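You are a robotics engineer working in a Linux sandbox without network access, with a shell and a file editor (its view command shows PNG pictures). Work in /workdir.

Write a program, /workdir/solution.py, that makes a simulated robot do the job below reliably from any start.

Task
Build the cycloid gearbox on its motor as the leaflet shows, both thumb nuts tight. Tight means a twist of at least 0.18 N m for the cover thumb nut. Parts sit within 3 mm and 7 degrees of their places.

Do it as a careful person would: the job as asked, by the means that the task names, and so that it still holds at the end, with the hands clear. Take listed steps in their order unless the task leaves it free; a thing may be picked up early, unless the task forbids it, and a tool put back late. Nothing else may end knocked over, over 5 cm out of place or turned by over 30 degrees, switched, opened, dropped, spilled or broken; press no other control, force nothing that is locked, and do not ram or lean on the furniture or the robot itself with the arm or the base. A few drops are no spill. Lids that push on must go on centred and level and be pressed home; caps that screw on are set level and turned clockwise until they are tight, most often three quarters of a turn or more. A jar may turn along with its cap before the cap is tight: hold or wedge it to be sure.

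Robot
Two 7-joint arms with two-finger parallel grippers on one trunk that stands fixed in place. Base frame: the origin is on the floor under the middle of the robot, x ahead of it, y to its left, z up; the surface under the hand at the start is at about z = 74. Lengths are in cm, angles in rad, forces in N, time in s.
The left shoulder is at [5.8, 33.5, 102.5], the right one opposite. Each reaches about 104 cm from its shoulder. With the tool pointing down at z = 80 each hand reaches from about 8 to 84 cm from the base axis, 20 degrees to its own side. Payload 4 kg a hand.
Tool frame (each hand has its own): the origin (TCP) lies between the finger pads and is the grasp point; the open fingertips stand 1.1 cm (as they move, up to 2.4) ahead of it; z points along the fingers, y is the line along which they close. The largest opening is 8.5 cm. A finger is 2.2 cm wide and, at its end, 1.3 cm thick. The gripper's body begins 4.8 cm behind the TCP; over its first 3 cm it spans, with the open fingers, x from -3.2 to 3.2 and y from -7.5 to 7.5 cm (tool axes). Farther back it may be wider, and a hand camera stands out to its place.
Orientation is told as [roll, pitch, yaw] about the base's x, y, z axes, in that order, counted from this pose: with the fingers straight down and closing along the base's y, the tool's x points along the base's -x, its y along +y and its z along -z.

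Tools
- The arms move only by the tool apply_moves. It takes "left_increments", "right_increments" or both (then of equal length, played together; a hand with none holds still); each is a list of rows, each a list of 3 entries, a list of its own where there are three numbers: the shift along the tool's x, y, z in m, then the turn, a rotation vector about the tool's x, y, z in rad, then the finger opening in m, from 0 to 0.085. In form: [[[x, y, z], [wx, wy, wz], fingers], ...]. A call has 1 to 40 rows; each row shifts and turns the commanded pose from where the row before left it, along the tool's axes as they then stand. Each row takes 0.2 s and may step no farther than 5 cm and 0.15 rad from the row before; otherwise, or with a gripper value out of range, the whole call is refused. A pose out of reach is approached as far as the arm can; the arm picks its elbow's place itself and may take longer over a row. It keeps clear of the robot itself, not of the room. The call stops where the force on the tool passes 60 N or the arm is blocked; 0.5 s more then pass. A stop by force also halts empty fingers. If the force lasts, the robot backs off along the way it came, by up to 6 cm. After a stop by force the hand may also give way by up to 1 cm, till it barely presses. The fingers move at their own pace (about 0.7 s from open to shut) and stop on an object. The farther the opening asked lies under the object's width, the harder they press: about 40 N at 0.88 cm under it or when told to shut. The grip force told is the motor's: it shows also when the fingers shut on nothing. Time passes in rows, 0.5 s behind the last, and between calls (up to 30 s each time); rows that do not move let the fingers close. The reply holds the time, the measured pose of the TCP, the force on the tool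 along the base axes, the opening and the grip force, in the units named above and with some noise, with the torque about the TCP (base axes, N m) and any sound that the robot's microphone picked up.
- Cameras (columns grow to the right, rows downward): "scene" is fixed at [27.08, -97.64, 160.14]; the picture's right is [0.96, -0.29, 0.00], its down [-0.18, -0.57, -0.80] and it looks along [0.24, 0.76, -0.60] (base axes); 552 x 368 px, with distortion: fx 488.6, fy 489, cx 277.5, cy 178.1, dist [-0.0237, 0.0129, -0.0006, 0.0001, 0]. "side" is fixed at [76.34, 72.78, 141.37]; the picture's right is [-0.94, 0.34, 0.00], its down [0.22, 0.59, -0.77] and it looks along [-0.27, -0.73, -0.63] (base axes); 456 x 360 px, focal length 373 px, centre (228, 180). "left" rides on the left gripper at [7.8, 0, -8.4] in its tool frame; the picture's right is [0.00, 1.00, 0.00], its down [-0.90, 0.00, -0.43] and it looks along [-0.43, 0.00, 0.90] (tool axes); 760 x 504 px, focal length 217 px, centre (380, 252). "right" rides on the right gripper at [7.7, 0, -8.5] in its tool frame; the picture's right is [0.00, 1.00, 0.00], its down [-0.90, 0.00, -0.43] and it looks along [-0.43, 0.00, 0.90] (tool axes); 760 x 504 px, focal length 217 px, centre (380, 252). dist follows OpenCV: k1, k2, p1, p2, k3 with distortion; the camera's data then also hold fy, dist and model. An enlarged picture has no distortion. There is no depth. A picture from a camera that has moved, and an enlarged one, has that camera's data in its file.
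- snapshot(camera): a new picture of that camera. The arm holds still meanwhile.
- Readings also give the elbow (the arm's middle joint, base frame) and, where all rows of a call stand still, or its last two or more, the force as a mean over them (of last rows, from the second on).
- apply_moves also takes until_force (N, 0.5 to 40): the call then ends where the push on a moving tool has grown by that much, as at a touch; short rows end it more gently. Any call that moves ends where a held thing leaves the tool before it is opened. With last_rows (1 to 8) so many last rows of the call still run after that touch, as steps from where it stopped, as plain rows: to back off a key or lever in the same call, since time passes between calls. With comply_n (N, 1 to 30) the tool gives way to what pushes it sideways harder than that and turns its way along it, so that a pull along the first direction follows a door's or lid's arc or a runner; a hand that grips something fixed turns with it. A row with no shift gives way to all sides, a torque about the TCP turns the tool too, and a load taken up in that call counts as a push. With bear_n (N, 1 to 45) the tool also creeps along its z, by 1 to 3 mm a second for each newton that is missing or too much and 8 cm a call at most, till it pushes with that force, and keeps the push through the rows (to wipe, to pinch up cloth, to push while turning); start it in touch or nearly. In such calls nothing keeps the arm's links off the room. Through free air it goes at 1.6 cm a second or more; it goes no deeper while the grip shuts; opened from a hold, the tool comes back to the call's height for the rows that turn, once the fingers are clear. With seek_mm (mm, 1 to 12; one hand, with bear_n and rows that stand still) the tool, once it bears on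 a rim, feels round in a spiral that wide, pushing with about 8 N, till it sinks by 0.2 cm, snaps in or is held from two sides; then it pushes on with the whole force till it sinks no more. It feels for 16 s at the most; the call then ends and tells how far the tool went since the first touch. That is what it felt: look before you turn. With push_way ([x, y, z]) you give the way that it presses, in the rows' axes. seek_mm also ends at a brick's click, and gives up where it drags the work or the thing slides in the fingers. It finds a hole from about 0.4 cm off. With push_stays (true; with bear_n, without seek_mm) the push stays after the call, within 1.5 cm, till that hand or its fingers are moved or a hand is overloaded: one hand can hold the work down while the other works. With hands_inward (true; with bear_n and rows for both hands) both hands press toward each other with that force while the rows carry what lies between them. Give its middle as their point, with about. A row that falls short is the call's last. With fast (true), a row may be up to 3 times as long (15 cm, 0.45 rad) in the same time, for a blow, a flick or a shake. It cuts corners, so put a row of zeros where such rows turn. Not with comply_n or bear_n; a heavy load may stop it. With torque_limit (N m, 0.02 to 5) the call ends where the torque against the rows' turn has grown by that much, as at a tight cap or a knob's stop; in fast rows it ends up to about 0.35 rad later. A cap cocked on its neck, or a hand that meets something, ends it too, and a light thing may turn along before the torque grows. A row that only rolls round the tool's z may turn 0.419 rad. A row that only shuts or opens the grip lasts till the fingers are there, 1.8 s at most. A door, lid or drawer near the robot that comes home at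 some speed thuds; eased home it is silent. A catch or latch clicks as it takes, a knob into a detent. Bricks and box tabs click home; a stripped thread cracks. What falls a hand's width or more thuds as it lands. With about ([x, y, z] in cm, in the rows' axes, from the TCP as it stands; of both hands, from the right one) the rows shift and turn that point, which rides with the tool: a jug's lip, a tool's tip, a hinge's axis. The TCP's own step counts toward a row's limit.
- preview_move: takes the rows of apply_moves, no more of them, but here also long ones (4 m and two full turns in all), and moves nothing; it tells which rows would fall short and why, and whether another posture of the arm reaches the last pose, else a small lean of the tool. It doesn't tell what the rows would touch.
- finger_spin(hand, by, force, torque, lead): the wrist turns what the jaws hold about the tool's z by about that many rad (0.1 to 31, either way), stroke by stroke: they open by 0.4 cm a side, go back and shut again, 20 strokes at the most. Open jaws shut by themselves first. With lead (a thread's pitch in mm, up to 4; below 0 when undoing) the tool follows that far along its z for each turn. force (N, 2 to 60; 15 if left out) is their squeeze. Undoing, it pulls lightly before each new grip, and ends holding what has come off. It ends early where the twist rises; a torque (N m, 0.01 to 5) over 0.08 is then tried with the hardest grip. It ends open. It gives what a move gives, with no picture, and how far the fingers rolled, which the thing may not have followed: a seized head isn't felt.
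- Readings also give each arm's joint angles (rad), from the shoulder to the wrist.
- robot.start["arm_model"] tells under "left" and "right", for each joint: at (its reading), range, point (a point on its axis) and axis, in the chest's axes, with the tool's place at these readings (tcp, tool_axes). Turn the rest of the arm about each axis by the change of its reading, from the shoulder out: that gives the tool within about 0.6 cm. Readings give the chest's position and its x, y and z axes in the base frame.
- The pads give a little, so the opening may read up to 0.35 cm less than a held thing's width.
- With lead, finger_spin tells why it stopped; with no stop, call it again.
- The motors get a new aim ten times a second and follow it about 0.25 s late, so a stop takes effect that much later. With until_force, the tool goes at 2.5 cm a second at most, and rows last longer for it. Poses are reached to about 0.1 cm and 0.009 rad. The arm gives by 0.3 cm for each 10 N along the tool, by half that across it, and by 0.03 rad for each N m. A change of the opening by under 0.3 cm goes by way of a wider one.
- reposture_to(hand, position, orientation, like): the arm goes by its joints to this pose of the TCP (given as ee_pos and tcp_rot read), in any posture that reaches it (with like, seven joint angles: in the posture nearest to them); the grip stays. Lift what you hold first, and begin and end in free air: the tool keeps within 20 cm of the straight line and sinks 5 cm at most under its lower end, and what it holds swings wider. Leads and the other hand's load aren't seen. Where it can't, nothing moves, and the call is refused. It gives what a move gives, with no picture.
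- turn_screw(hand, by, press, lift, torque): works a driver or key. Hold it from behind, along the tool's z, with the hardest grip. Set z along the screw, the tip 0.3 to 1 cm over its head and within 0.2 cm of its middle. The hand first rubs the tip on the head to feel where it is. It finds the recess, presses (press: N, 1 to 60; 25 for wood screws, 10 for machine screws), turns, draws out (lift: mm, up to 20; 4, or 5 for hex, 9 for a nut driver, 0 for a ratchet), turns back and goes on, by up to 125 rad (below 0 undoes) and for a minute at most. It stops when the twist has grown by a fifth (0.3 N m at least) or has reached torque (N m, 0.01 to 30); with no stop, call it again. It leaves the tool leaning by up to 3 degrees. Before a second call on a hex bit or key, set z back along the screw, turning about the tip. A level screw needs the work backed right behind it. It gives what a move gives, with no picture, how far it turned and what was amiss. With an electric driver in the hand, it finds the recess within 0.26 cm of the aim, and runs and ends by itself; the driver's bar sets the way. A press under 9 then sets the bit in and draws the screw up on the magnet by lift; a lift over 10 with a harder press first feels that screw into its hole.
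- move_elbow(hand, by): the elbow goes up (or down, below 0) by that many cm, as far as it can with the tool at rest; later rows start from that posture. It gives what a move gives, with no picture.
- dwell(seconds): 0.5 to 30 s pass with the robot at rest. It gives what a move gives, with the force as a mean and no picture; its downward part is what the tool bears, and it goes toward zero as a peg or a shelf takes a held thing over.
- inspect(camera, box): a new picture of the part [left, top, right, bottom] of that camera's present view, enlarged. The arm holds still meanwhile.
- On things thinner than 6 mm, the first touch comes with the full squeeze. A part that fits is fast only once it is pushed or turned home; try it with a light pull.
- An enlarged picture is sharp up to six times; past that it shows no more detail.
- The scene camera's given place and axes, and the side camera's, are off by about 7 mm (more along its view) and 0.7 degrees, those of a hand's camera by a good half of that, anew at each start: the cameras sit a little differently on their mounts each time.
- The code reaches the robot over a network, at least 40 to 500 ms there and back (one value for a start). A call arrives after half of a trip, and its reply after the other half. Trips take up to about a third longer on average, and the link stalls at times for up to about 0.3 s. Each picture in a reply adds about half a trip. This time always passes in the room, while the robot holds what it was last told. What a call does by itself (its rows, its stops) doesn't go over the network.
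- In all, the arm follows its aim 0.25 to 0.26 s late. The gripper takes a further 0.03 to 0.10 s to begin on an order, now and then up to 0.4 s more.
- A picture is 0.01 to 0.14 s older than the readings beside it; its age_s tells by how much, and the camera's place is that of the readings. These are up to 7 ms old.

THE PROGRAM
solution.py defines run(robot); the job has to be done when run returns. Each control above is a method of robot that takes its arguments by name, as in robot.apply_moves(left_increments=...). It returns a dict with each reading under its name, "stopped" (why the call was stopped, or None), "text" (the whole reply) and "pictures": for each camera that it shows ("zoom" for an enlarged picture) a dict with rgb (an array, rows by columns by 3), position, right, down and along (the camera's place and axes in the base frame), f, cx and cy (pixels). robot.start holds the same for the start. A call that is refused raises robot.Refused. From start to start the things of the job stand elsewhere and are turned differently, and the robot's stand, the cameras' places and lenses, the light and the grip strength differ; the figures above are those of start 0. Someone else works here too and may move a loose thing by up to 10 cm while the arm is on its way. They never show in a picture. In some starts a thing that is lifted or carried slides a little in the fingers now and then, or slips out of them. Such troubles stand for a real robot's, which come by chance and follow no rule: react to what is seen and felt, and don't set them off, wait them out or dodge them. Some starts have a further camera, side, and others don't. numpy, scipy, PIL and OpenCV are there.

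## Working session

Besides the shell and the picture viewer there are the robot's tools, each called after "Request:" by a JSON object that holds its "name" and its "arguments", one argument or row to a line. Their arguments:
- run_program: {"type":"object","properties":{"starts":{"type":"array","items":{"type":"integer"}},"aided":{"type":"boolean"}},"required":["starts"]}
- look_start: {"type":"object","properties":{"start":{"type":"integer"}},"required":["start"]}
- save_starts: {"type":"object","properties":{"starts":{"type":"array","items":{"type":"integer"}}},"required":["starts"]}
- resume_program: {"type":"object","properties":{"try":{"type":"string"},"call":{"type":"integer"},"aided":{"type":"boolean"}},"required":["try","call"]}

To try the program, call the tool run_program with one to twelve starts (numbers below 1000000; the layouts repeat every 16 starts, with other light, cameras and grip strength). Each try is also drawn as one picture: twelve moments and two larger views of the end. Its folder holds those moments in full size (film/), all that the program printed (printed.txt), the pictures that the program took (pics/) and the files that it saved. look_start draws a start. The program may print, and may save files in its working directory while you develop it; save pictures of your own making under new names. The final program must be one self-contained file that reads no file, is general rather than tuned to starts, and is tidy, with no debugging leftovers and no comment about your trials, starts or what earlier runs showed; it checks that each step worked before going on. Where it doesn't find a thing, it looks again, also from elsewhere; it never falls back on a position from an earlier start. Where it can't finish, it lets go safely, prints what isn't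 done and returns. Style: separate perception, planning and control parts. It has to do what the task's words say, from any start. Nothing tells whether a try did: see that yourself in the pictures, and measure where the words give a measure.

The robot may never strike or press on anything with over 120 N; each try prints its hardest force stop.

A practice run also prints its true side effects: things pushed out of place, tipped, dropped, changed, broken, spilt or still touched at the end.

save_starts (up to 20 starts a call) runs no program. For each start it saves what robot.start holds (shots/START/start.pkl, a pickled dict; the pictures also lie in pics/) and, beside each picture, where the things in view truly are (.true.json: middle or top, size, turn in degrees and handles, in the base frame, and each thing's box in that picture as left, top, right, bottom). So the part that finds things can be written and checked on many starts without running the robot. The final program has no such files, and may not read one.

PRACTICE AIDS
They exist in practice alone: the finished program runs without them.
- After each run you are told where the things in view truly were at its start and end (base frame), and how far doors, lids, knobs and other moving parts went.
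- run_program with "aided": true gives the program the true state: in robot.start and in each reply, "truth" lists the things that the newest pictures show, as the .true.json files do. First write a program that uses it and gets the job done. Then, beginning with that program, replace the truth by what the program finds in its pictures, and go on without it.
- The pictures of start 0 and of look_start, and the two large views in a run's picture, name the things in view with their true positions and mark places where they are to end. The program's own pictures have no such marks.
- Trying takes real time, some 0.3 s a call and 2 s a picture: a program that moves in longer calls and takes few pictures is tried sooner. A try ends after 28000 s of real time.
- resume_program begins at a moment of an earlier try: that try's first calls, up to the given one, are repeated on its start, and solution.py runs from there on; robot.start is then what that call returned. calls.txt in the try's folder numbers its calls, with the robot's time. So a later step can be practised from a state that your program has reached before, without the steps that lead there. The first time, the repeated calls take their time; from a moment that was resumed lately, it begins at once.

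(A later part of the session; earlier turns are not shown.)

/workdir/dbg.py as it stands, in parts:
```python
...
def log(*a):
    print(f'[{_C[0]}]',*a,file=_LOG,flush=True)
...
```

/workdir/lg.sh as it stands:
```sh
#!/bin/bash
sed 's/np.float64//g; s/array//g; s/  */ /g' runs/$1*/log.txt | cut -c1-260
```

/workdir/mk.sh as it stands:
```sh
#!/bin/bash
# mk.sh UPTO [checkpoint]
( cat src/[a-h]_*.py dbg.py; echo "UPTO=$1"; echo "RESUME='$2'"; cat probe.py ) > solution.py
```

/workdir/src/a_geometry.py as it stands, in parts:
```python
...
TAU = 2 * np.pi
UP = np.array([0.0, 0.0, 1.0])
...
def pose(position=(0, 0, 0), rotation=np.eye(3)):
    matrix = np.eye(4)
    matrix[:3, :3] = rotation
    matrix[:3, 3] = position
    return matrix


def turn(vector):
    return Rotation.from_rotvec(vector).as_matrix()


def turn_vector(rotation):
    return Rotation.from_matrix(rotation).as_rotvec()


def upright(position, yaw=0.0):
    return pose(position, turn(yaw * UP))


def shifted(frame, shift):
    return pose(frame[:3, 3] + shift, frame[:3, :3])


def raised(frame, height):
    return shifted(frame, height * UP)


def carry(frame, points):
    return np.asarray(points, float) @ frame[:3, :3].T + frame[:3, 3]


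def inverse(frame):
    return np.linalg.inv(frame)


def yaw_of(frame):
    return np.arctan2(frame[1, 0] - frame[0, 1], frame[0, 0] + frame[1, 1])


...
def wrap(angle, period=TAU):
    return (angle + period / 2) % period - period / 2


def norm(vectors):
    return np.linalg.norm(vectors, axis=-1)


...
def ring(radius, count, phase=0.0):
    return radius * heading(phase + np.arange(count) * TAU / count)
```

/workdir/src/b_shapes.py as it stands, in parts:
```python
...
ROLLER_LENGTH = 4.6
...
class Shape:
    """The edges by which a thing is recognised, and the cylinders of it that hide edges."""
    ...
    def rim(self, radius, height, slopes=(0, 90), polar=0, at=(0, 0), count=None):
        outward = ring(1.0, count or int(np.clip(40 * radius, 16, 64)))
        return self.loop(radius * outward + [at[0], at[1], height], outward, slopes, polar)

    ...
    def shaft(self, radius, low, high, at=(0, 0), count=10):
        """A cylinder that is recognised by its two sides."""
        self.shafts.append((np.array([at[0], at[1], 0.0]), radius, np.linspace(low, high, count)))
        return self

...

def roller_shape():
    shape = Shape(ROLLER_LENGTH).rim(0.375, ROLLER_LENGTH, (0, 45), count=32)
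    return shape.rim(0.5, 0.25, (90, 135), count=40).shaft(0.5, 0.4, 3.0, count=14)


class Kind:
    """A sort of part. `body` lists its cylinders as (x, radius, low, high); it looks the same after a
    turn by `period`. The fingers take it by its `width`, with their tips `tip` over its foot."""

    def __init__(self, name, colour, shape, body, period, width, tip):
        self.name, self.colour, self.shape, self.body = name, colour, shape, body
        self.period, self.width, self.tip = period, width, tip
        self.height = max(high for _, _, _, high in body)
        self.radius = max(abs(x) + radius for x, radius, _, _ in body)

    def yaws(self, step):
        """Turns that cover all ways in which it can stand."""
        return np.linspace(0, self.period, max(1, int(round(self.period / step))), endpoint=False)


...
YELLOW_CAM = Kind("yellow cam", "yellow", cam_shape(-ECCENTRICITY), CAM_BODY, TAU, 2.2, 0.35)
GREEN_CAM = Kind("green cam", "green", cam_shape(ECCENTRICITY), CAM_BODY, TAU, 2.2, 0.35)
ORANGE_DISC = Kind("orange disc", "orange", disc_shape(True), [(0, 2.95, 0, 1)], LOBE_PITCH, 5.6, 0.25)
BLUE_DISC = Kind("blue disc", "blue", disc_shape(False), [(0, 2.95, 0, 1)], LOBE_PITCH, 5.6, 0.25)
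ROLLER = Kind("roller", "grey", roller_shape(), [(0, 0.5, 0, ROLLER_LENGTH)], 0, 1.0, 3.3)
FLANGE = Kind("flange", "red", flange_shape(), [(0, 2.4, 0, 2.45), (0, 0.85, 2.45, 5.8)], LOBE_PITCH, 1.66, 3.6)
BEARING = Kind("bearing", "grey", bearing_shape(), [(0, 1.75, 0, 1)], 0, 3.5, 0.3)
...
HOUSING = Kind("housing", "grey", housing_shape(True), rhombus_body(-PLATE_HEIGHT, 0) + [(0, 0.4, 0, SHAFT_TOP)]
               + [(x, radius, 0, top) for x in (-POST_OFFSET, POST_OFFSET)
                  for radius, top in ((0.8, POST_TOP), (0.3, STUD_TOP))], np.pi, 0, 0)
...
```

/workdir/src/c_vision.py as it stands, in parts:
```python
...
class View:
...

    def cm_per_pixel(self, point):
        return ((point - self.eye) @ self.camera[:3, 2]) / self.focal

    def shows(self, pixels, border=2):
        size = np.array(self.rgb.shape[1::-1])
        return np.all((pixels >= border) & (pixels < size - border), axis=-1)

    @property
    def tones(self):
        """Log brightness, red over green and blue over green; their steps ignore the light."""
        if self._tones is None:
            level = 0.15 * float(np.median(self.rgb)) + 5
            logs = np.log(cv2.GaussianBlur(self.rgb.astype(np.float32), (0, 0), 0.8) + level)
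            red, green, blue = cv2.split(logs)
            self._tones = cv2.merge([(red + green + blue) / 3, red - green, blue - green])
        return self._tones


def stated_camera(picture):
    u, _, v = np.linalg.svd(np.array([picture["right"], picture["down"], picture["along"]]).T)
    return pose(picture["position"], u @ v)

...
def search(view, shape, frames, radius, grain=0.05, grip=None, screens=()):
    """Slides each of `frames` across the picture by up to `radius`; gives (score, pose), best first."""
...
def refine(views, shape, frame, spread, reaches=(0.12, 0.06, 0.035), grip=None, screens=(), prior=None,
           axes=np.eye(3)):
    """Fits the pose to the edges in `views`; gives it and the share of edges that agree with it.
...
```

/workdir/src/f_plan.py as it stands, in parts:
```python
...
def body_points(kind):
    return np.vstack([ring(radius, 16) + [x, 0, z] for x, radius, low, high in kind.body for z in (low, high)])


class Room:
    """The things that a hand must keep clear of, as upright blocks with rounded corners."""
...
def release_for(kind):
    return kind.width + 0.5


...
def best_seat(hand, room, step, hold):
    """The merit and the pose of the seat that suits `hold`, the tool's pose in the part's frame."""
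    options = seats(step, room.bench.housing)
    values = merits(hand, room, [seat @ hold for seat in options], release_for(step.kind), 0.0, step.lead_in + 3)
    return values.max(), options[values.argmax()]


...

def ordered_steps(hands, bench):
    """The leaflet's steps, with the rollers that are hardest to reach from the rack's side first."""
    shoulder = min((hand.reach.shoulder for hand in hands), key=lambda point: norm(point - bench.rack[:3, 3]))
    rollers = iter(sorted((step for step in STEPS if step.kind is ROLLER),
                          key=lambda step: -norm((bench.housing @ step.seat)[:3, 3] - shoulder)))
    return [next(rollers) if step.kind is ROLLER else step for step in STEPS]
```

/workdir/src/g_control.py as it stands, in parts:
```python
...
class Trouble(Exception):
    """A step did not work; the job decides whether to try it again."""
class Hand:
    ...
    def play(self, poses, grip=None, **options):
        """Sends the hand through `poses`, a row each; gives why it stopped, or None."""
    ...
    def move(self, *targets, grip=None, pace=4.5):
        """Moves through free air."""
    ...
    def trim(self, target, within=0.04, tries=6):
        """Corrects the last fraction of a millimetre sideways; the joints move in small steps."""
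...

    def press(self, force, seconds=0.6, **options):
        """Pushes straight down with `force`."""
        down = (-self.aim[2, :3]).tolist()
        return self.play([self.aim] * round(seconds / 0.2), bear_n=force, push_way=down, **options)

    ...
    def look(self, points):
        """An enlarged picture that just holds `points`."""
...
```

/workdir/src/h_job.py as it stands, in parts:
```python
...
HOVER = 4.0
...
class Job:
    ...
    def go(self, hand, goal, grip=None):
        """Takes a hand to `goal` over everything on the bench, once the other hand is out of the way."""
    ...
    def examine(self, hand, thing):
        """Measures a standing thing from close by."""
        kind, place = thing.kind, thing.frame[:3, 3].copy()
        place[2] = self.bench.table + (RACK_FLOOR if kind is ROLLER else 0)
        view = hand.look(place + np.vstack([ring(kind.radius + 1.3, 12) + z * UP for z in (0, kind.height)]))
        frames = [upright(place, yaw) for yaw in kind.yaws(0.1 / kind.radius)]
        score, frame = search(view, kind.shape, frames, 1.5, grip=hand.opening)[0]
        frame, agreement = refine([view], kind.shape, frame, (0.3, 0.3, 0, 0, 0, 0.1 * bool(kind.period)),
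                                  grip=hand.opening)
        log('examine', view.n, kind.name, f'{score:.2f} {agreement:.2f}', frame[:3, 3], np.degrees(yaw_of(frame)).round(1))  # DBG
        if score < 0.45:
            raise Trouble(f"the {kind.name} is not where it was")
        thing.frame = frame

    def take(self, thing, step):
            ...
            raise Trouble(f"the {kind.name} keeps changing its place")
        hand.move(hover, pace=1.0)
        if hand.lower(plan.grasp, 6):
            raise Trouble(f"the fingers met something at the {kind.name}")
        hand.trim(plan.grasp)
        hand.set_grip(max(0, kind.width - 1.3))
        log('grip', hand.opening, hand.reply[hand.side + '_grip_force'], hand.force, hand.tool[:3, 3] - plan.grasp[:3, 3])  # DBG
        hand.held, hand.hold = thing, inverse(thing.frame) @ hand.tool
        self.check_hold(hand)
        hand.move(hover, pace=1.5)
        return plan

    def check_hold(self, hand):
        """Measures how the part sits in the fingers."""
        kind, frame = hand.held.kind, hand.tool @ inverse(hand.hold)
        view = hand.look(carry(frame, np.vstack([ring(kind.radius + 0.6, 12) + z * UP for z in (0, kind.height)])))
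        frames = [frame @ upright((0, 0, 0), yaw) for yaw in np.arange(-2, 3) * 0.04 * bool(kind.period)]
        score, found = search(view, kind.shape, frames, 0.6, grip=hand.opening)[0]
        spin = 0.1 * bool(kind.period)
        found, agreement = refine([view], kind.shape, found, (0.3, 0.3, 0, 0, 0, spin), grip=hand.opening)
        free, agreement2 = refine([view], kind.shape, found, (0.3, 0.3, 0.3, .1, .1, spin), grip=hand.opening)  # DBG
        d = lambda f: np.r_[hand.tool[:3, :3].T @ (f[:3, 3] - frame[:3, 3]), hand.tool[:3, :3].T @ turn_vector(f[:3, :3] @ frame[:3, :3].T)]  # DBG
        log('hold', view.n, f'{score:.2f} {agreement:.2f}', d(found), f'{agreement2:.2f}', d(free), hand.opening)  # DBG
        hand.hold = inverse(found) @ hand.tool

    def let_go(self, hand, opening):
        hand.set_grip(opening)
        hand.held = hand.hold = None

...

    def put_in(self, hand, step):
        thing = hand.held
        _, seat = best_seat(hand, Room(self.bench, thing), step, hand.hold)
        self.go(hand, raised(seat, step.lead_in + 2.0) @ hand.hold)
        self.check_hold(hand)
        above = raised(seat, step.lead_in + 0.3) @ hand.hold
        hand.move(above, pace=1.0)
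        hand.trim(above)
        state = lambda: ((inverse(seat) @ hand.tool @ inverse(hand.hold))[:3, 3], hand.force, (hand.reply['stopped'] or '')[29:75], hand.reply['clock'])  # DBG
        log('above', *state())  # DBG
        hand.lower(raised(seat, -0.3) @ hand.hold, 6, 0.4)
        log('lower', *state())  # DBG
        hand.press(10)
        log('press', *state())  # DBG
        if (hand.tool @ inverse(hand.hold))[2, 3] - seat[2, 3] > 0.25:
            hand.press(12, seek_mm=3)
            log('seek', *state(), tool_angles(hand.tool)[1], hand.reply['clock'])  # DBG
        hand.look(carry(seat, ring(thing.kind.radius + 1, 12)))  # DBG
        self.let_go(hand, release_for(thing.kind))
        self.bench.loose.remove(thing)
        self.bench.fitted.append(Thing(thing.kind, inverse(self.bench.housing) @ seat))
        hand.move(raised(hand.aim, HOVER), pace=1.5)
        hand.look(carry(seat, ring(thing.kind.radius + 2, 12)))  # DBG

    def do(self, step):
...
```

View /workdir/v/a.png

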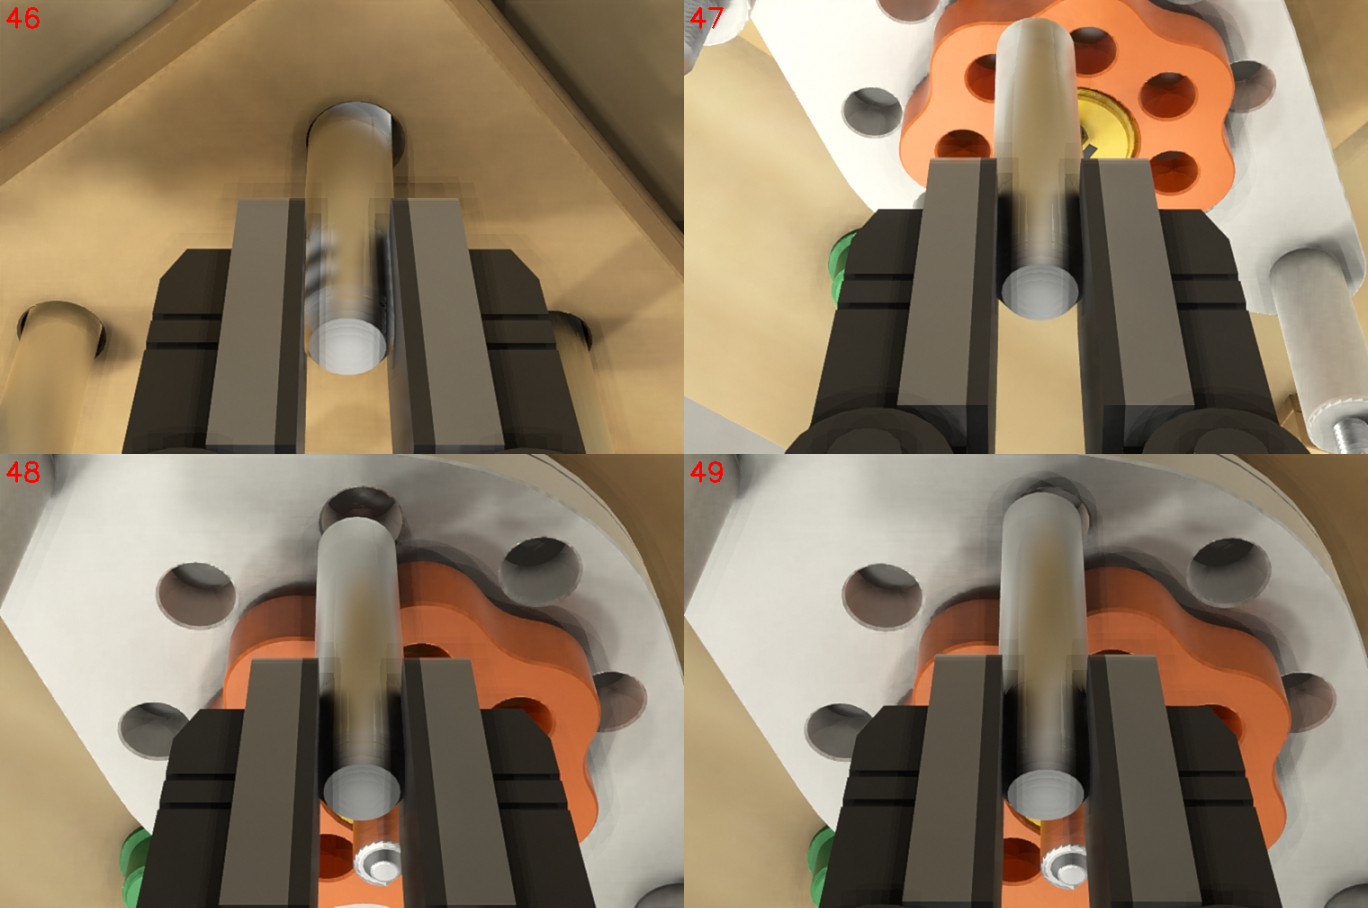

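```bash
cd /workdir; ./lg.sh 012; cat runs/013_start0/printed.txt | cut -c1-1500; grep -n "^\[9[5-9]\]\|^\[10[0-3]\]" runs/012_start0/replies.txt
```

```text
[21] missing [] [58.685 -5.926 80.3 ]
[21] == checkpoint 0 call 21
[21] plan right [71.66 -3.342 76.821] ((-2.617993877991494), ([ 0.05 , -0.087, 0. ])) [66. 9.]
[40] calib right 8 [-0.163 0.09 0.733 -0.001 -0.001 -0.002] [58.255 -5.961 80.156] -1.5684627402245865 0.5053846296900175
[40] plan right [71.66 -3.342 76.821] ((-2.617993877991494), ([ 0.05 , -0.087, 0. ])) [66. 9.]
[42] examine 15 yellow cam 0.75 0.68 [70.981 -3.399 73.856] -17.5
[42] plan right [70.919 -3.435 76.677] ((-2.617993877991494), ([ 0.05 , -0.087, 0. ])) [66. 9.]
[48] grip 2.2 39.9 [-0.2 -0.4 -0.2] [-0.039 0.065 -0.057]
[49] hold 16 0.74 0.68 [ 0.008 -0.126 0. -0. -0. 0.003] 0.81 [ 0.253 -0.096 -0.25 -0.039 0.049 -0.03 ] 2.2
[52] down True [-0.025 0.014 0.02 ] [ 0.3 -0.6 0.3]
[54] plan left [65.975 9.014 76.6 ] ((-2.967059728390361), ([ 0., -0., 0.])) None
[75] calib left 8 [ 0.017 0.562 0.453 -0.002 -0.011 -0.005] [58.353 -5.969 80.13 ] -1.5707425223634888 0.5355843079320375
[75] plan left [65.975 9.014 76.6 ] ((-2.967059728390361), ([ 0., -0., 0.])) None
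[77] examine 25 yellow cam 0.72 0.69 [66.01 9.095 73.83 ] 1.3
[77] plan left [66.01 9.095 76.554] ((-2.967059728390361), ([ 0., -0., 0.])) None
[86] grip 2.16 39.5 [ 0.7 -0.3 2. ] [ 0.08 -0.025 0.076]
[87] hold 26 0.72 0.75 [ 0.009 0.016 -0. -0. 0. 0.016] 0.88 [ 0.151 0.024 -0.148 -0.008 0.042 0.009] 2.16
[90] hold 27 0.67 0.75 [-0.066 0.068 0. 0. -0. -0.008] 0.82 [ 0.118 0.076 -0.194 -0.005 0.047 -0.022] 2.16
[96] above [0.003 0.01 3.35 ] [ 0.6 -0.1 0.1] None
[97] lower [-0.078 0.03 2.77 ] [-0.7 0.9 0.9] stopped in row 4 (left hand): the force on the tool changed by as much as was asked; the commanded pose now lies on the row's line, as far along as the tool got
[98] press [-0.069 0.036 2.749] [-2.1 3.6 8.5] None
[99] seek [-0.089 -0.006 -0.083] [0.7 1.7 1.2] stopped in row 3 (left hand): it sank and bears again, or is held from two sides; the commanded pose is now the measured one 189]
the left tool went since the first touch: [-0.12, 0.08, -2.82]
chest position: [-0.0, 0.01, 102.47]
chest axes: [[1.0, 0.0, 0.0], [0.0, 1.0, -0.0001], [0.0, 0.0001, 1.0]]
stopped in row 3 (left hand): it sank and bears again, or is held from two sides; the commanded pose is now the measured one
[103] == checkpoint 1 call 103
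[103] plan right [56.375 6.838 76.187] ((-1.9697287272507435), ([ 0., -0., 0.])) None
[108] examine 30 orange disc 0.74 0.70 [55.559 7.559 73.856] 29.4
[108] plan right [55.698 7.502 76.043] ((-1.9550039016814114), ([ 0., -0., 0.])) None
[115] grip 5.7 39.6 [ 0.5 0.1 -0.3] [-0.018 0.028 0.017]
[116] hold 31 0.77 0.70 [-0.035 -0.078 0. 0. -0. -0.001] 0.75 [ 0.093 -0.079 -0.125 0.001 -0.001 -0. ] 5.7
[119] hold 32 0.72 0.70 [-0.006 0.02 -0. 0. -0. -0.001] 0.77 [ 0.083 0.016 -0.074 0.003 -0.005 0.002] 5.7
[120] above [-0.014 -0.009 1.331] [ 0.4 0.5 -0.7] None
[121] lower [ 0.041 -0.022 0.851] [0.4 0.7 1.2] stopped in row 4 (right hand): the force on the tool changed by as much as was asked; the commanded pose now lies on the row's line, as far along as the tool got
[122] press [ 0.07 -0.051 0.821] [-1.3 -1.8 9.3] None
[123] seek [-0.095 -0.175 -0.062] [ 0.1 0.5 -0.1] stopped in row 3 (right hand): it sank and bears again, or is held from two sides; the commanded pose is now the measured one , -2.793]
the right tool went since the first touch: [-0.08, -0.23, -0.9]
chest position: [-0.01, 0.0, 102.47]
chest axes: [[1.0, 0.0, 0.0], [0.0, 1.0, 0.0], [0.0, 0.0, 1.0]]
stopped in row 3 (right hand): it sank and bears again, or is held from two sides; the commanded pose is now the measured one
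[127] == checkpoint 2 call 127
1419:[95] apply_moves {'left_increments': 1}
1440:[96] apply_moves {'left_increments': 1}
1461:[97] apply_moves {'left_increments': 9, 'until_force': 6}
1483:[98] apply_moves {'left_increments': 3, 'bear_n': 10, 'push_way': [-0.0029999955000020243, 0.0019999896666796834, 0.9999935000130415]}
1506:[99] apply_moves {'left_increments': 3, 'bear_n': 12, 'push_way': [-0.002999995500002025, 0.003999971333403366, 0.9999875000500413], 'seek_mm': 3}
1531:[101] apply_moves {'left_increments': 1}
1554:[102] apply_moves {'left_increments': 3}
```

```bash
cd /workdir; cat > solution.py <<'E'
import numpy as np
def run(robot):
    def mv(s,w):
        r=robot.apply_moves(left_increments=[[s,w,0.009],[[0,0,0],[0,0,0],0.009],[[0,0,0],[0,0,0],0.009]])
        return r
    def show(r): print(np.round(r['left_ee_pos'],2),np.round(r['left_tcp_rot'],3),r['left_mean force'] if 'left_mean force' in r else '',r['left_wrist_torque'])
    show(mv([0,0,-.002],[0,0,0]))
    a=0
    for sgn in(1,-1):
        for k in range(22):
            r=mv([0,0,0],[0,0,.04*sgn]);a+=.04*sgn;print(round(a,2),end=' ');show(r)
            if abs(r['left_wrist_torque'][2])>.25 and k>1: break
        robot.inspect(camera='left',box=[280,200,480,400])
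E
```

```text
(no output)
```

Request:
{"name": "resume_program", "arguments": {
  "try": "012_start0",
  "call": 99
}}

```text
start 0: the program ran to its end; ended at 264 s after 47 calls; force stops 0; side effects: gb cam0 is still touched; picture: runs/015_start0/film.png
truly, at the start (base frame, cm): yellow cam middle [71.2, -3.4, 74.6], turned -17.0 degrees; orange lobed disc middle [55.8, 7.6, 74.5], turned -151.0 degrees; green cam middle [44.6, -10.2, 74.6], turned -2.0 degrees; blue lobed disc middle [49.3, 23.2, 74.5], turned -172.0 degrees; ring roller middle [46.0, -24.9, 76.9], turned -71.0 degrees; ring roller middle [47.3, -28.9, 76.9], turned -71.0 degrees; ring roller middle [48.6, -32.9, 76.9], turned -71.0 degrees; ring roller middle [50.0, -36.9, 76.9], turned -71.0 degrees; ring roller middle [50.7, -23.3, 76.9], turned -71.0 degrees; ring roller middle [52.0, -27.3, 76.9], turned -71.0 degrees; ring roller middle [53.4, -31.3, 76.9], turned -71.0 degrees; ring roller middle [54.7, -35.3, 76.9], turned -71.0 degrees; output flange middle [59.8, 38.6, 76.9], turned 89.0 degrees; ball bearing middle [64.2, -19.1, 74.5], turned -109.0 degrees; gearbox cover middle [76.2, -24.8, 74.9], turned 56.0 degrees; cover thumb nut middle [55.9, 21.9, 74.7], turned 172.0 degrees
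truly, at the end (base frame, cm): yellow cam middle [58.4, -6.2, 81.0], turned -91.0 degrees; orange lobed disc middle [55.8, 7.6, 74.5], turned -151.0 degrees; green cam middle [44.6, -10.2, 74.6], turned -2.0 degrees; blue lobed disc middle [49.3, 23.2, 74.5], turned -172.0 degrees; ring roller middle [46.0, -24.9, 76.9], turned -71.0 degrees; ring roller middle [47.3, -28.9, 76.9], turned -71.0 degrees; ring roller middle [48.6, -32.9, 76.9], turned -71.0 degrees; ring roller middle [50.0, -36.9, 76.9], turned -71.0 degrees; ring roller middle [50.7, -23.3, 76.9], turned -71.0 degrees; ring roller middle [52.0, -27.3, 76.9], turned -71.0 degrees; ring roller middle [53.4, -31.3, 76.9], turned -71.0 degrees; ring roller middle [54.7, -35.3, 76.9], turned -71.0 degrees; output flange middle [59.8, 38.6, 76.9], turned 89.0 degrees; ball bearing middle [64.2, -19.1, 74.5], turned -109.0 degrees; gearbox cover middle [76.2, -24.8, 74.9], turned 56.0 degrees; cover thumb nut middle [55.9, 21.9, 74.7], turned 172.0 degrees
  0.018  1.096] [-6.14, 1.46, -0.06] [0.06, 0.19, 0.01]
0.68 [58.09 -6.34 83.02] [-0.03   0.017  1.054] [-6.09, 1.36, -0.42] [0.04, 0.2, 0.06]
0.72 [58.07 -6.34 83.02] [-0.032  0.01   1.016] [-6.42, 2.18, 0.97] [0.06, 0.18, 0.03]
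0.76 [58.06 -6.33 83.02] [-0.029  0.01   0.979] [-6.57, 1.97, 0.75] [0.08, 0.19, 0.03]
0.8 [58.05 -6.31 83.02] [-0.032  0.009  0.935] [-6.79, 2.6, 0.99] [0.06, 0.21, 0.08]
0.84 [58.   -6.29 83.03] [-0.032  0.009  0.895] [-8.15, 2.72, 1.66] [0.13, 0.29, 0.13]
0.88 [57.99 -6.28 83.02] [-0.031  0.007  0.859] [-8.03, 3.68, 2.08] [0.04, 0.26, 0.14]
0.84 [58.01 -6.3  83.02] [-0.026  0.007  0.893] [-7.26, 3.01, 1.79] [0.12, 0.22, 0.09]
0.8 [58.02 -6.31 83.02] [-0.028  0.009  0.934] [-7.3, 3.64, 1.76] [0.17, 0.16, 0.07]
0.76 [58.03 -6.33 83.01] [-0.028  0.005  0.974] [-7.31, 3.47, 1.78] [0.06, 0.24, 0.07]
0.72 [58.05 -6.34 83.01] [-0.026  0.007  1.014] [-5.47, 2.01, -0.46] [0.1, 0.15, 0.0]
0.68 [58.09 -6.32 83.  ] [-0.031  0.009  1.053] [-6.01, 1.66, 0.81] [0.1, 0.17, 0.03]
0.64 [58.11 -6.33 83.  ] [-0.03   0.009  1.096] [-5.53, 1.11, -0.74] [0.05, 0.17, 0.02]
0.6 [58.13 -6.34 83.  ] [-0.03   0.012  1.138] [-5.75, 0.96, 0.98] [0.08, 0.18, 0.04]
0.56 [58.14 -6.34 83.  ] [-0.03   0.013  1.176] [-5.59, 0.82, 1.27] [0.1, 0.19, 0.02]
0.52 [58.15 -6.38 83.  ] [-0.031  0.014  1.218] [-3.79, 0.07, -0.27] [0.04, 0.16, 0.04]
0.48 [58.16 -6.38 83.  ] [-0.035  0.014  1.258] [-3.84, 0.14, 0.92] [0.07, 0.18, 0.07]
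0.44 [58.19 -6.39 83.  ] [-0.031  0.018  1.295] [-4.09, 0.39, 0.32] [0.07, 0.14, 0.07]
0.4 [58.2  -6.39 83.  ] [-0.033  0.019  1.332] [-4.31, 0.57, 0.56] [0.05, 0.08, 0.09]
0.36 [58.24 -6.36 83.02] [-0.032  0.019  1.375] [-3.77, 0.09, -0.6] [0.06, 0.13, 0.07]
0.32 [58.25 -6.36 83.02] [-0.031  0.019  1.414] [-2.45, -0.59, -0.96] [0.01, 0.06, 0.03]
0.28 [58.27 -6.35 83.03] [-0.035  0.028  1.461] [-2.84, -0.42, -0.26] [0.03, 0.07, 0.04]
0.24 [58.28 -6.4  83.03] [-0.032  0.028  1.496] [-2.8, -0.48, -1.75] [0.01, 0.05, 0.01]
0.2 [58.3  -6.4  83.03] [-0.03   0.028  1.531] [-3.35, -0.02, -0.26] [0.03, 0.07, 0.04]
0.16 [58.33 -6.4  83.04] [-0.027  0.026  1.572] [-3.22, 0.25, -0.28] [-0.01, 0.07, 0.02]
0.12 [58.34 -6.39 83.04] [-0.026  0.026  1.613] [-3.16, 0.89, -0.04] [0.0, 0.06, 0.01]
0.08 [58.35 -6.38 83.09] [-0.028  0.028  1.655] [-3.15, -0.55, -0.07] [0.0, 0.06, -0.02]
0.04 [58.36 -6.37 83.09] [-0.026  0.03   1.693] [-1.62, -1.94, -1.08] [-0.02, 0.05, -0.01]
-0.0 [58.38 -6.34 83.04] [-0.026  0.031  1.733] [-1.28, -0.59, 0.17] [-0.01, 0.03, 0.0]
```

```bash
cd /workdir; head -24 runs/015_start0/printed.txt; ls runs/015_start0/pics | tail -4
```

```text
[58.39 -6.36 83.07] [-0.025  0.033  1.736] [-0.54, -0.17, 0.3] [-0.01, 0.01, 0.0]
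0.04 [58.37 -6.38 83.07] [-0.025  0.033  1.698] [-0.07, 0.0, 0.02] [0.02, -0.01, 0.02]
0.08 [58.36 -6.39 83.08] [-0.024  0.033  1.66 ] [-0.21, -0.08, 0.0] [0.0, 0.01, 0.0]
0.12 [58.35 -6.36 83.02] [-0.026  0.031  1.618] [-2.28, 1.08, -0.11] [0.06, 0.07, 0.0]
0.16 [58.33 -6.37 83.  ] [-0.028  0.03   1.578] [-2.85, 0.69, -0.23] [0.02, 0.05, 0.0]
0.2 [58.3  -6.37 83.03] [-0.032  0.029  1.538] [-2.72, -0.54, -1.09] [0.0, 0.05, 0.02]
0.24 [58.28 -6.38 83.02] [-0.026  0.029  1.498] [-3.15, -0.16, -0.08] [0.05, 0.06, -0.02]
0.28 [58.26 -6.39 83.02] [-0.026  0.026  1.457] [-2.67, -0.33, -0.3] [0.03, 0.09, 0.03]
0.32 [58.23 -6.38 83.03] [-0.035  0.028  1.415] [-3.4, -0.24, 0.63] [0.04, 0.06, 0.02]
0.36 [58.23 -6.39 83.03] [-0.03   0.019  1.381] [-4.7, 0.63, 0.59] [0.03, 0.14, 0.07]
0.4 [58.2  -6.38 83.03] [-0.033  0.021  1.339] [-5.02, 0.68, 0.76] [0.08, 0.13, 0.09]
0.44 [58.2  -6.37 83.03] [-0.026  0.023  1.295] [-4.77, 0.24, 0.3] [0.07, 0.13, 0.08]
0.48 [58.18 -6.37 83.03] [-0.029  0.017  1.26 ] [-3.93, -0.06, -0.53] [0.01, 0.15, 0.1]
0.52 [58.15 -6.36 83.04] [-0.03   0.021  1.22 ] [-4.44, 0.5, 0.11] [0.0, 0.2, 0.07]
0.56 [58.14 -6.36 83.03] [-0.028  0.014  1.18 ] [-6.25, 1.67, 0.62] [-0.02, 0.21, 0.07]
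0.6 [58.12 -6.35 83.03] [-0.026  0.016  1.138] [-6.74, 2.15, 1.15] [0.07, 0.22, 0.04]
0.64 [58.11 -6.34 83.03] [-0.028  0.018  1.096] [-6.14, 1.46, -0.06] [0.06, 0.19, 0.01]
0.68 [58.09 -6.34 83.02] [-0.03   0.017  1.054] [-6.09, 1.36, -0.42] [0.04, 0.2, 0.06]
0.72 [58.07 -6.34 83.02] [-0.032  0.01   1.016] [-6.42, 2.18, 0.97] [0.06, 0.18, 0.03]
0.76 [58.06 -6.33 83.02] [-0.029  0.01   0.979] [-6.57, 1.97, 0.75] [0.08, 0.19, 0.03]
0.8 [58.05 -6.31 83.02] [-0.032  0.009  0.935] [-6.79, 2.6, 0.99] [0.06, 0.21, 0.08]
0.84 [58.   -6.29 83.03] [-0.032  0.009  0.895] [-8.15, 2.72, 1.66] [0.13, 0.29, 0.13]
0.88 [57.99 -6.28 83.02] [-0.031  0.007  0.859] [-8.03, 3.68, 2.08] [0.04, 0.26, 0.14]
0.84 [58.01 -6.3  83.02] [-0.026  0.007  0.893] [-7.26, 3.01, 1.79] [0.12, 0.22, 0.09]
150_zoom.json
150_zoom.png
175_zoom.json
175_zoom.png
```

```bash
cd /workdir; python3 -c "
import cv2,numpy as np
a=cv2.imread('runs/015_start0/pics/150_zoom.png');b=cv2.imread('runs/015_start0/pics/175_zoom.png')
cv2.imwrite('v/a.png',np.hstack([a,b]))"
```

```text
(no output)
```

View /workdir/v/a.png

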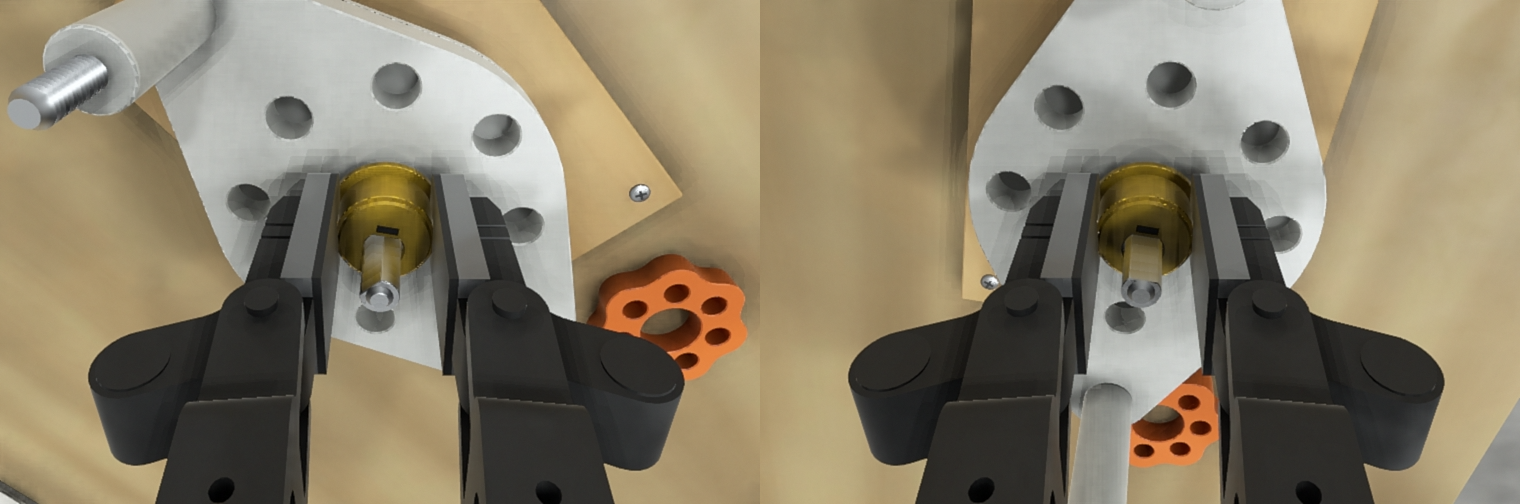

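```bash
cd /workdir; python3 -c "
import cv2,numpy as np
a=cv2.imread('runs/015_start0/pics/150_zoom.png');b=cv2.imread('runs/015_start0/pics/175_zoom.png')
cv2.imwrite('v/a.png',cv2.resize(np.hstack([a[190:320,330:440],b[190:320,330:440]]),None,fx=5,fy=5,interpolation=cv2.INTER_CUBIC))"
```

```text
(no output)
```

View /workdir/v/a.png

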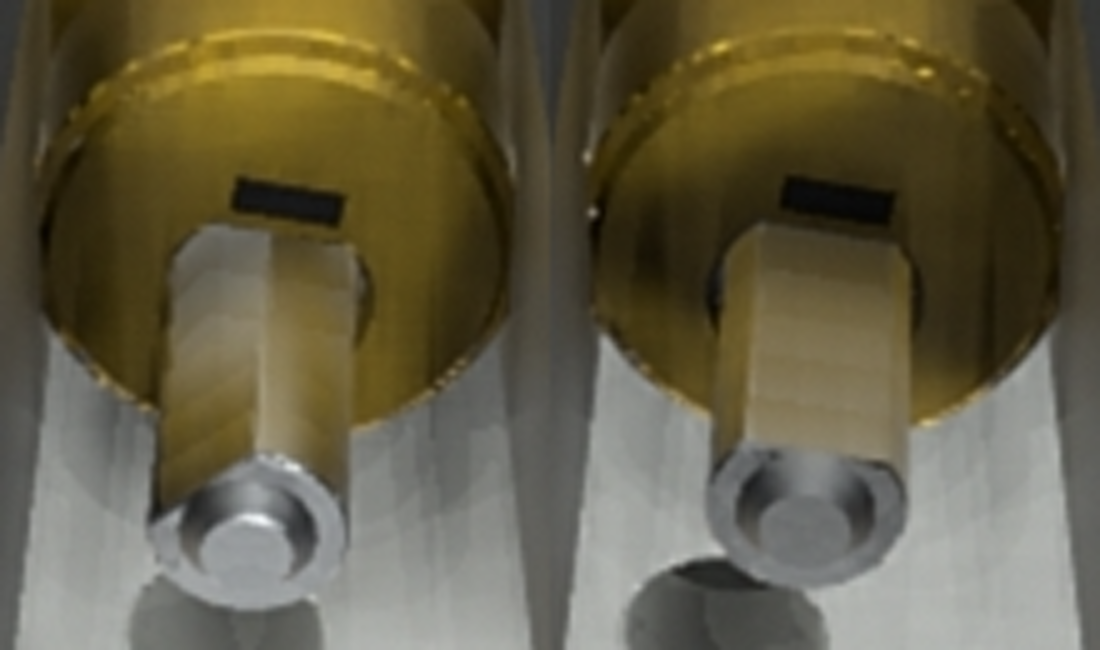

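```bash
cd /workdir; python3 - <<'E'
import re
def sub(f,a,b,n=1):
    s=open(f).read();assert a in s,(f,a);open(f,'w').write(s.replace(a,b,n))
f='src/b_shapes.py'
sub(f,'''def roller_shape():
    shape = Shape(ROLLER_LENGTH).rim(0.375, ROLLER_LENGTH, (0, 45), count=32)
    return shape.rim(0.5, 0.25, (90, 135), count=40).shaft(0.5, 0.4, 3.0, count=14)
''','''def roller_top():
    return Shape(ROLLER_LENGTH).rim(0.375, ROLLER_LENGTH, (0, 45), count=32)


def roller_shape():
    return roller_top().rim(0.5, 0.25, (90, 135), count=40).shaft(0.5, 0.4, 3.0, count=14)
''')
sub(f,'''    turn by `period`. The fingers take it by its `width`, with their tips `tip` over its foot."""

    def __init__(self, name, colour, shape, body, period, width, tip):
        self.name, self.colour, self.shape, self.body = name, colour, shape, body
''','''    turn by `period`. The fingers take it by its `width`, with their tips `tip` over its foot.
    `top` is what shows of its shape where it stands."""

    def __init__(self, name, colour, shape, body, period, width, tip, top=None):
        self.name, self.colour, self.shape, self.top, self.body = name, colour, shape, top or shape, body
''')
sub(f,'0, 1.0, 3.3)','0, 1.0, 3.45, roller_top())')
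f='src/f_plan.py'
sub(f,'''def ordered_steps(''','''class HoleFinder:
    """Works out where a hole lies from the places and heights at which a part has stopped on its rim.

    Places are offsets from the seat; `vague` is the level direction in which the first aim is least sure."""

    GRID = np.dstack(np.meshgrid(*2 * [np.arange(-0.45, 0.451, 0.01)]))

    def __init__(self, middle, vague):
        self.places = self.GRID + middle[:2]
        along, across = np.moveaxis(self.GRID @ turn(np.arctan2(vague[1], vague[0]) * UP)[:2, :2], -1, 0)
        self.prior = (1 + (along / 0.1) ** 2 + (across / 0.07) ** 2) ** -2.0
        self.stops = []

    def next_aim(self):
        belief = self.prior.copy()
        lowest = min((stop[2] for stop in self.stops), default=0)
        stepped = any(stop[2] > lowest + 0.09 for stop in self.stops)
        for stop in self.stops:
            away = norm(self.places - stop[:2])
            on_top = stop[2] > lowest + 0.09
            belief *= 1 - 0.8 * np.exp(-(away / (0.1 if on_top else 0.045)) ** 4)
            if stepped and not on_top:
                belief *= 0.15 + np.exp(-(away / 0.17) ** 4)
        belief = cv2.GaussianBlur(belief, (0, 0), 3.0)
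        return np.append(self.places[np.unravel_index(belief.argmax(), belief.shape)], 0.0)


def ordered_steps(''')
f='src/h_job.py'
s=open(f).read()
a=s.index('    def check_hold');b=s.index('    def let_go')
s=s[:a]+'''    def check_hold(self, hand):
        """Measures how the part sits in the fingers."""
        kind, frame = hand.held.kind, hand.tool @ inverse(hand.hold)
        view = hand.look(carry(frame, np.vstack([ring(kind.radius + 0.6, 12) + z * UP for z in (0, kind.height)])))
        score, found = fit_in_hand(view, kind, frame, hand.opening)
        d = lambda f: np.r_[hand.tool[:3, :3].T @ (f[:3, 3] - frame[:3, 3]), hand.tool[:3, :3].T @ turn_vector(f[:3, :3] @ frame[:3, :3].T)]  # DBG
        log('hold', view.n, f'{score:.2f}', d(found), hand.opening)  # DBG
        hand.hold = inverse(found) @ hand.tool

'''+s[b:]
s=s.replace('''        self.check_hold(hand)
        hand.move(hover, pace=1.5)''','''        hand.move(hover, pace=1.5)''')
s=s.replace('search(view, kind.shape, frames, 1.5','search(view, kind.top, frames, 1.5').replace('refine([view], kind.shape, frame, (0.3, 0.3, 0, 0, 0, 0.1 * bool(kind.period)),','refine([view], kind.top, frame, (0.3, 0.3, 0, 0, 0, 0.1 * bool(kind.period)),')
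a=s.index('    def put_in');b=s.index('    def do(')
s=s[:a]+'''    def feed(self, hand, seat, level, middle):
        """Taps the part down, a little elsewhere each time, till it has gone in."""
        finder = HoleFinder(middle, hand.tool[:3, 0])
        for _ in range(40):
            aim = shifted(seat, finder.next_aim()) @ hand.hold
            touched = hand.tap(aim, level + 0.3, -0.3)
            stop = hand.part[:3, 3] - seat[:3, 3]
            log('  tap', (aim @ inverse(hand.hold))[:2, 3] - seat[:2, 3], stop, touched, hand.force, turn_vector(hand.part[:3, :3] @ seat[:3, :3].T))  # DBG
            if stop[2] < 0.25:
                return
            if stop[2] < level - 0.4:
                finder, level = HoleFinder(stop, hand.tool[:3, 0]), stop[2]
            finder.stops.append(stop)
            level = max(stop[2] for stop in finder.stops)
        raise Trouble(f"the {hand.held.kind.name} does not go in")

    def measure_fitted(self, hand, things):
        """Measures where parts of the gearbox sit; gives how well each of them showed."""
        housing, scores = self.bench.housing, []
        view = hand.look([carry(housing @ thing.frame, body_points(thing.kind) * [1.3, 1.3, 1]) for thing in things[:1]])
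        for thing in things:
            screens = [(HOUSING.shape, housing)] + [(other.kind.shape, housing @ other.frame)
                                                    for other in self.bench.fitted if other is not thing]
            score, frame = fit_standing(view, thing.kind, housing @ thing.frame, 0.5, hand.opening, screens)
            thing.frame = inverse(housing) @ frame
            log('fitted', view.n, thing.kind.name, f'{score:.2f}', thing.frame[:3, 3], np.degrees(wrap(yaw_of(thing.frame) - np.pi * ('disc' in thing.kind.name or 'flange' in thing.kind.name), thing.kind.period or TAU)).round(1))  # DBG
            scores.append(score)
        return scores

    def put_in(self, hand, step):
        thing = hand.held
        _, seat = best_seat(hand, Room(self.bench, thing), step, hand.hold)
        self.go(hand, raised(seat, step.lead_in + 1.5) @ hand.hold)
        self.check_hold(hand)
        middle = np.zeros(3)
        if thing.kind in (ORANGE_DISC, BLUE_DISC, BEARING):
            middle = (self.bench.housing @ self.bench.fitted[-1].frame)[:3, 3] - seat[:3, 3]
        hand.move(raised(shifted(seat, middle * [1, 1, 0]), step.lead_in + 0.5) @ hand.hold, pace=0.7)
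        self.feed(hand, seat, step.lead_in, middle)
        hand.press(10)
        log('press', hand.part[:3, 3] - seat[:3, 3], hand.force)  # DBG
        rest = raised(seat, hand.part[2, 3] - seat[2, 3] + 0.05) @ hand.hold
        hand.play([rest])
        if thing.kind in (YELLOW_CAM, GREEN_CAM):
            hand.trim(rest)
        log('rest', hand.part[:3, 3] - seat[:3, 3], hand.force, turn_vector(hand.part[:3, :3] @ seat[:3, :3].T))  # DBG
        self.let_go(hand, release_for(thing.kind))
        self.bench.loose.remove(thing)
        thing.frame = inverse(self.bench.housing) @ seat
        self.bench.fitted.append(thing)
        hand.move(raised(hand.aim, HOVER), pace=1.5)
        self.measure_fitted(hand, [thing] + self.bench.fitted[-2:-1] * (thing.kind in (ORANGE_DISC, BLUE_DISC)))

'''+s[b:]
open(f,'w').write(s)
f='src/g_control.py'
sub(f,'''    def press(self''','''    @property
    def part(self):
        """The pose of what it holds."""
        return self.tool @ inverse(self.hold)

    def tap(self, target, start, end):
        """Rises to `start` over `target`, and comes down gently to `end`; tells whether it touched."""
        above = raised(target, start)
        depths = np.cumsum(np.r_[5 * [0.12], 30 * [0.3]])
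        rows = [raised(self.aim, above[2, 3] - self.aim[2, 3]), above, above]
        rows += [raised(above, -depth) for depth in depths[depths < start - end]] + [raised(target, end)]
        return self.play(rows, until_force=3) is not None

    def press(self''')
open('src/c_vision.py','a').write('''def fit_standing(view, kind, frame, radius, grip, screens=()):
    """The score and the pose of an upright part within `radius` of `frame`."""
    frames = [frame @ upright((0, 0, 0), yaw) for yaw in wrap(kind.yaws(0.1 / kind.radius), kind.period or TAU)]
    score, found = max(search(view, kind.top, frames, radius, grip=grip, screens=screens)[:1], default=(0.0, frame))
    spread = (0.3, 0.3, 0, 0, 0, 0.1 * bool(kind.period))
    return score, refine([view], kind.top, found, spread, grip=grip, screens=screens)[0]


def fit_in_hand(view, kind, frame, grip):
    """The score and the pose of a part that sits between the fingers about at `frame`.

    It may have slid along the pads or turned; a tall part may also have swung about the line of closing."""
    axes, pivot, tall = view.tool[:3, :3], carry(frame, kind.shape.middle), kind.height > 3
    swings = np.arange(-3, 4) * 0.04 if tall else [0.0]
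    spins = np.arange(-3, 4) * 0.08 / kind.radius if kind.period else [0.0]
    frames = [pose(pivot + slide * axes[:, 0], turn(swing * axes[:, 1]) @ turn(spin * frame[:3, 2]))
              @ shifted(frame, -pivot) for slide in np.arange(-2, 3) * 0.25 for swing in swings for spin in spins]
    score, found = max(search(view, kind.shape, frames, 0.14, grip=grip)[:1], default=(0.0, frame))
    spread = (0.3, 0.3, 0, 0, 0.1 * tall, 0.1 * bool(kind.period))
    level = turn(np.cross(axes[:, 2], -frame[:3, 2])) @ axes
    return score, refine([view], kind.shape, found, spread, grip=grip, prior=frame, axes=level)[0]


''')
E
./mk.sh 15 ; python3 -c "
import ast;ast.parse(open('/workdir/solution.py').read())"
```

```text
(no output)
```

Request:
{"name": "run_program", "arguments": {
  "starts": [0]
}}

```text
start 0: the program crashed; ended at 748 s after 386 calls; force stops 0; side effects: gb flange is still touched; picture: runs/016_start0/film.png
truly, at the start (base frame, cm): yellow cam middle [71.2, -3.4, 74.6], turned -17.0 degrees; orange lobed disc middle [55.8, 7.6, 74.5], turned -151.0 degrees; green cam middle [44.6, -10.2, 74.6], turned -2.0 degrees; blue lobed disc middle [49.3, 23.2, 74.5], turned -172.0 degrees; ring roller middle [46.0, -24.9, 76.9], turned -71.0 degrees; ring roller middle [47.3, -28.9, 76.9], turned -71.0 degrees; ring roller middle [48.6, -32.9, 76.9], turned -71.0 degrees; ring roller middle [50.0, -36.9, 76.9], turned -71.0 degrees; ring roller middle [50.7, -23.3, 76.9], turned -71.0 degrees; ring roller middle [52.0, -27.3, 76.9], turned -71.0 degrees; ring roller middle [53.4, -31.3, 76.9], turned -71.0 degrees; ring roller middle [54.7, -35.3, 76.9], turned -71.0 degrees; output flange middle [59.8, 38.6, 76.9], turned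 89.0 degrees; ball bearing middle [64.2, -19.1, 74.5], turned -109.0 degrees; gearbox cover middle [76.2, -24.8, 74.9], turned 56.0 degrees; cover thumb nut middle [55.9, 21.9, 74.7], turned 172.0 degrees
truly, at the end (base frame, cm): yellow cam middle [58.4, -6.2, 80.8], turned -90.0 degrees; orange lobed disc middle [58.5, -6.2, 80.9], turned -141.0 degrees; green cam middle [58.4, -5.8, 82.1], turned -89.0 degrees; blue lobed disc middle [58.3, -5.8, 82.2], turned 169.0 degrees; ring roller middle [58.4, -2.7, 81.5], turned -26.0 degrees; ring roller middle [56.0, -3.7, 81.5], turned -19.0 degrees; ring roller middle [58.4, -9.3, 81.5], turned 3.0 degrees; ring roller middle [56.1, -8.3, 81.5], turned -94.0 degrees; ring roller middle [60.7, -3.7, 81.5], turned -139.0 degrees; ring roller middle [61.7, -6.0, 81.5], turned 26.0 degrees; ring roller middle [60.7, -8.3, 81.5], turned -11.0 degrees; ring roller middle [55.1, -6.0, 81.5], turned -41.0 degrees; output flange middle [58.3, -6.0, 85.6], turned 44.0 degrees; ball bearing middle [64.2, -19.1, 74.5], turned -109.0 degrees; gearbox cover middle [76.2, -24.8, 74.9], turned 56.0 degrees; cover thumb nut middle [55.9, 21.9, 74.7], turned 172.0 degrees
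Traceback (most recent call last):
  File "solution.py", line 1486, in run
    job.do(steps[k])
    ~~~~~~^^^^^^^^^^
  File "solution.py", line 1426, in do
    return self.put_in(plan.hand, step)
           ~~~~~~~~~~~^^^^^^^^^^^^^^^^^
  File "solution.py", line 1405, in put_in
    self.feed(hand, seat, step.lead_in, middle)
    ~~~~~~~~~^^^^^^^^^^^^^^^^^^^^^^^^^^^^^^^^^^
  File "solution.py", line 1381, in feed
    raise Trouble(f"the {hand.held.kind.name} does not go in")
<run_path>.Trouble: the flange does not go in
```

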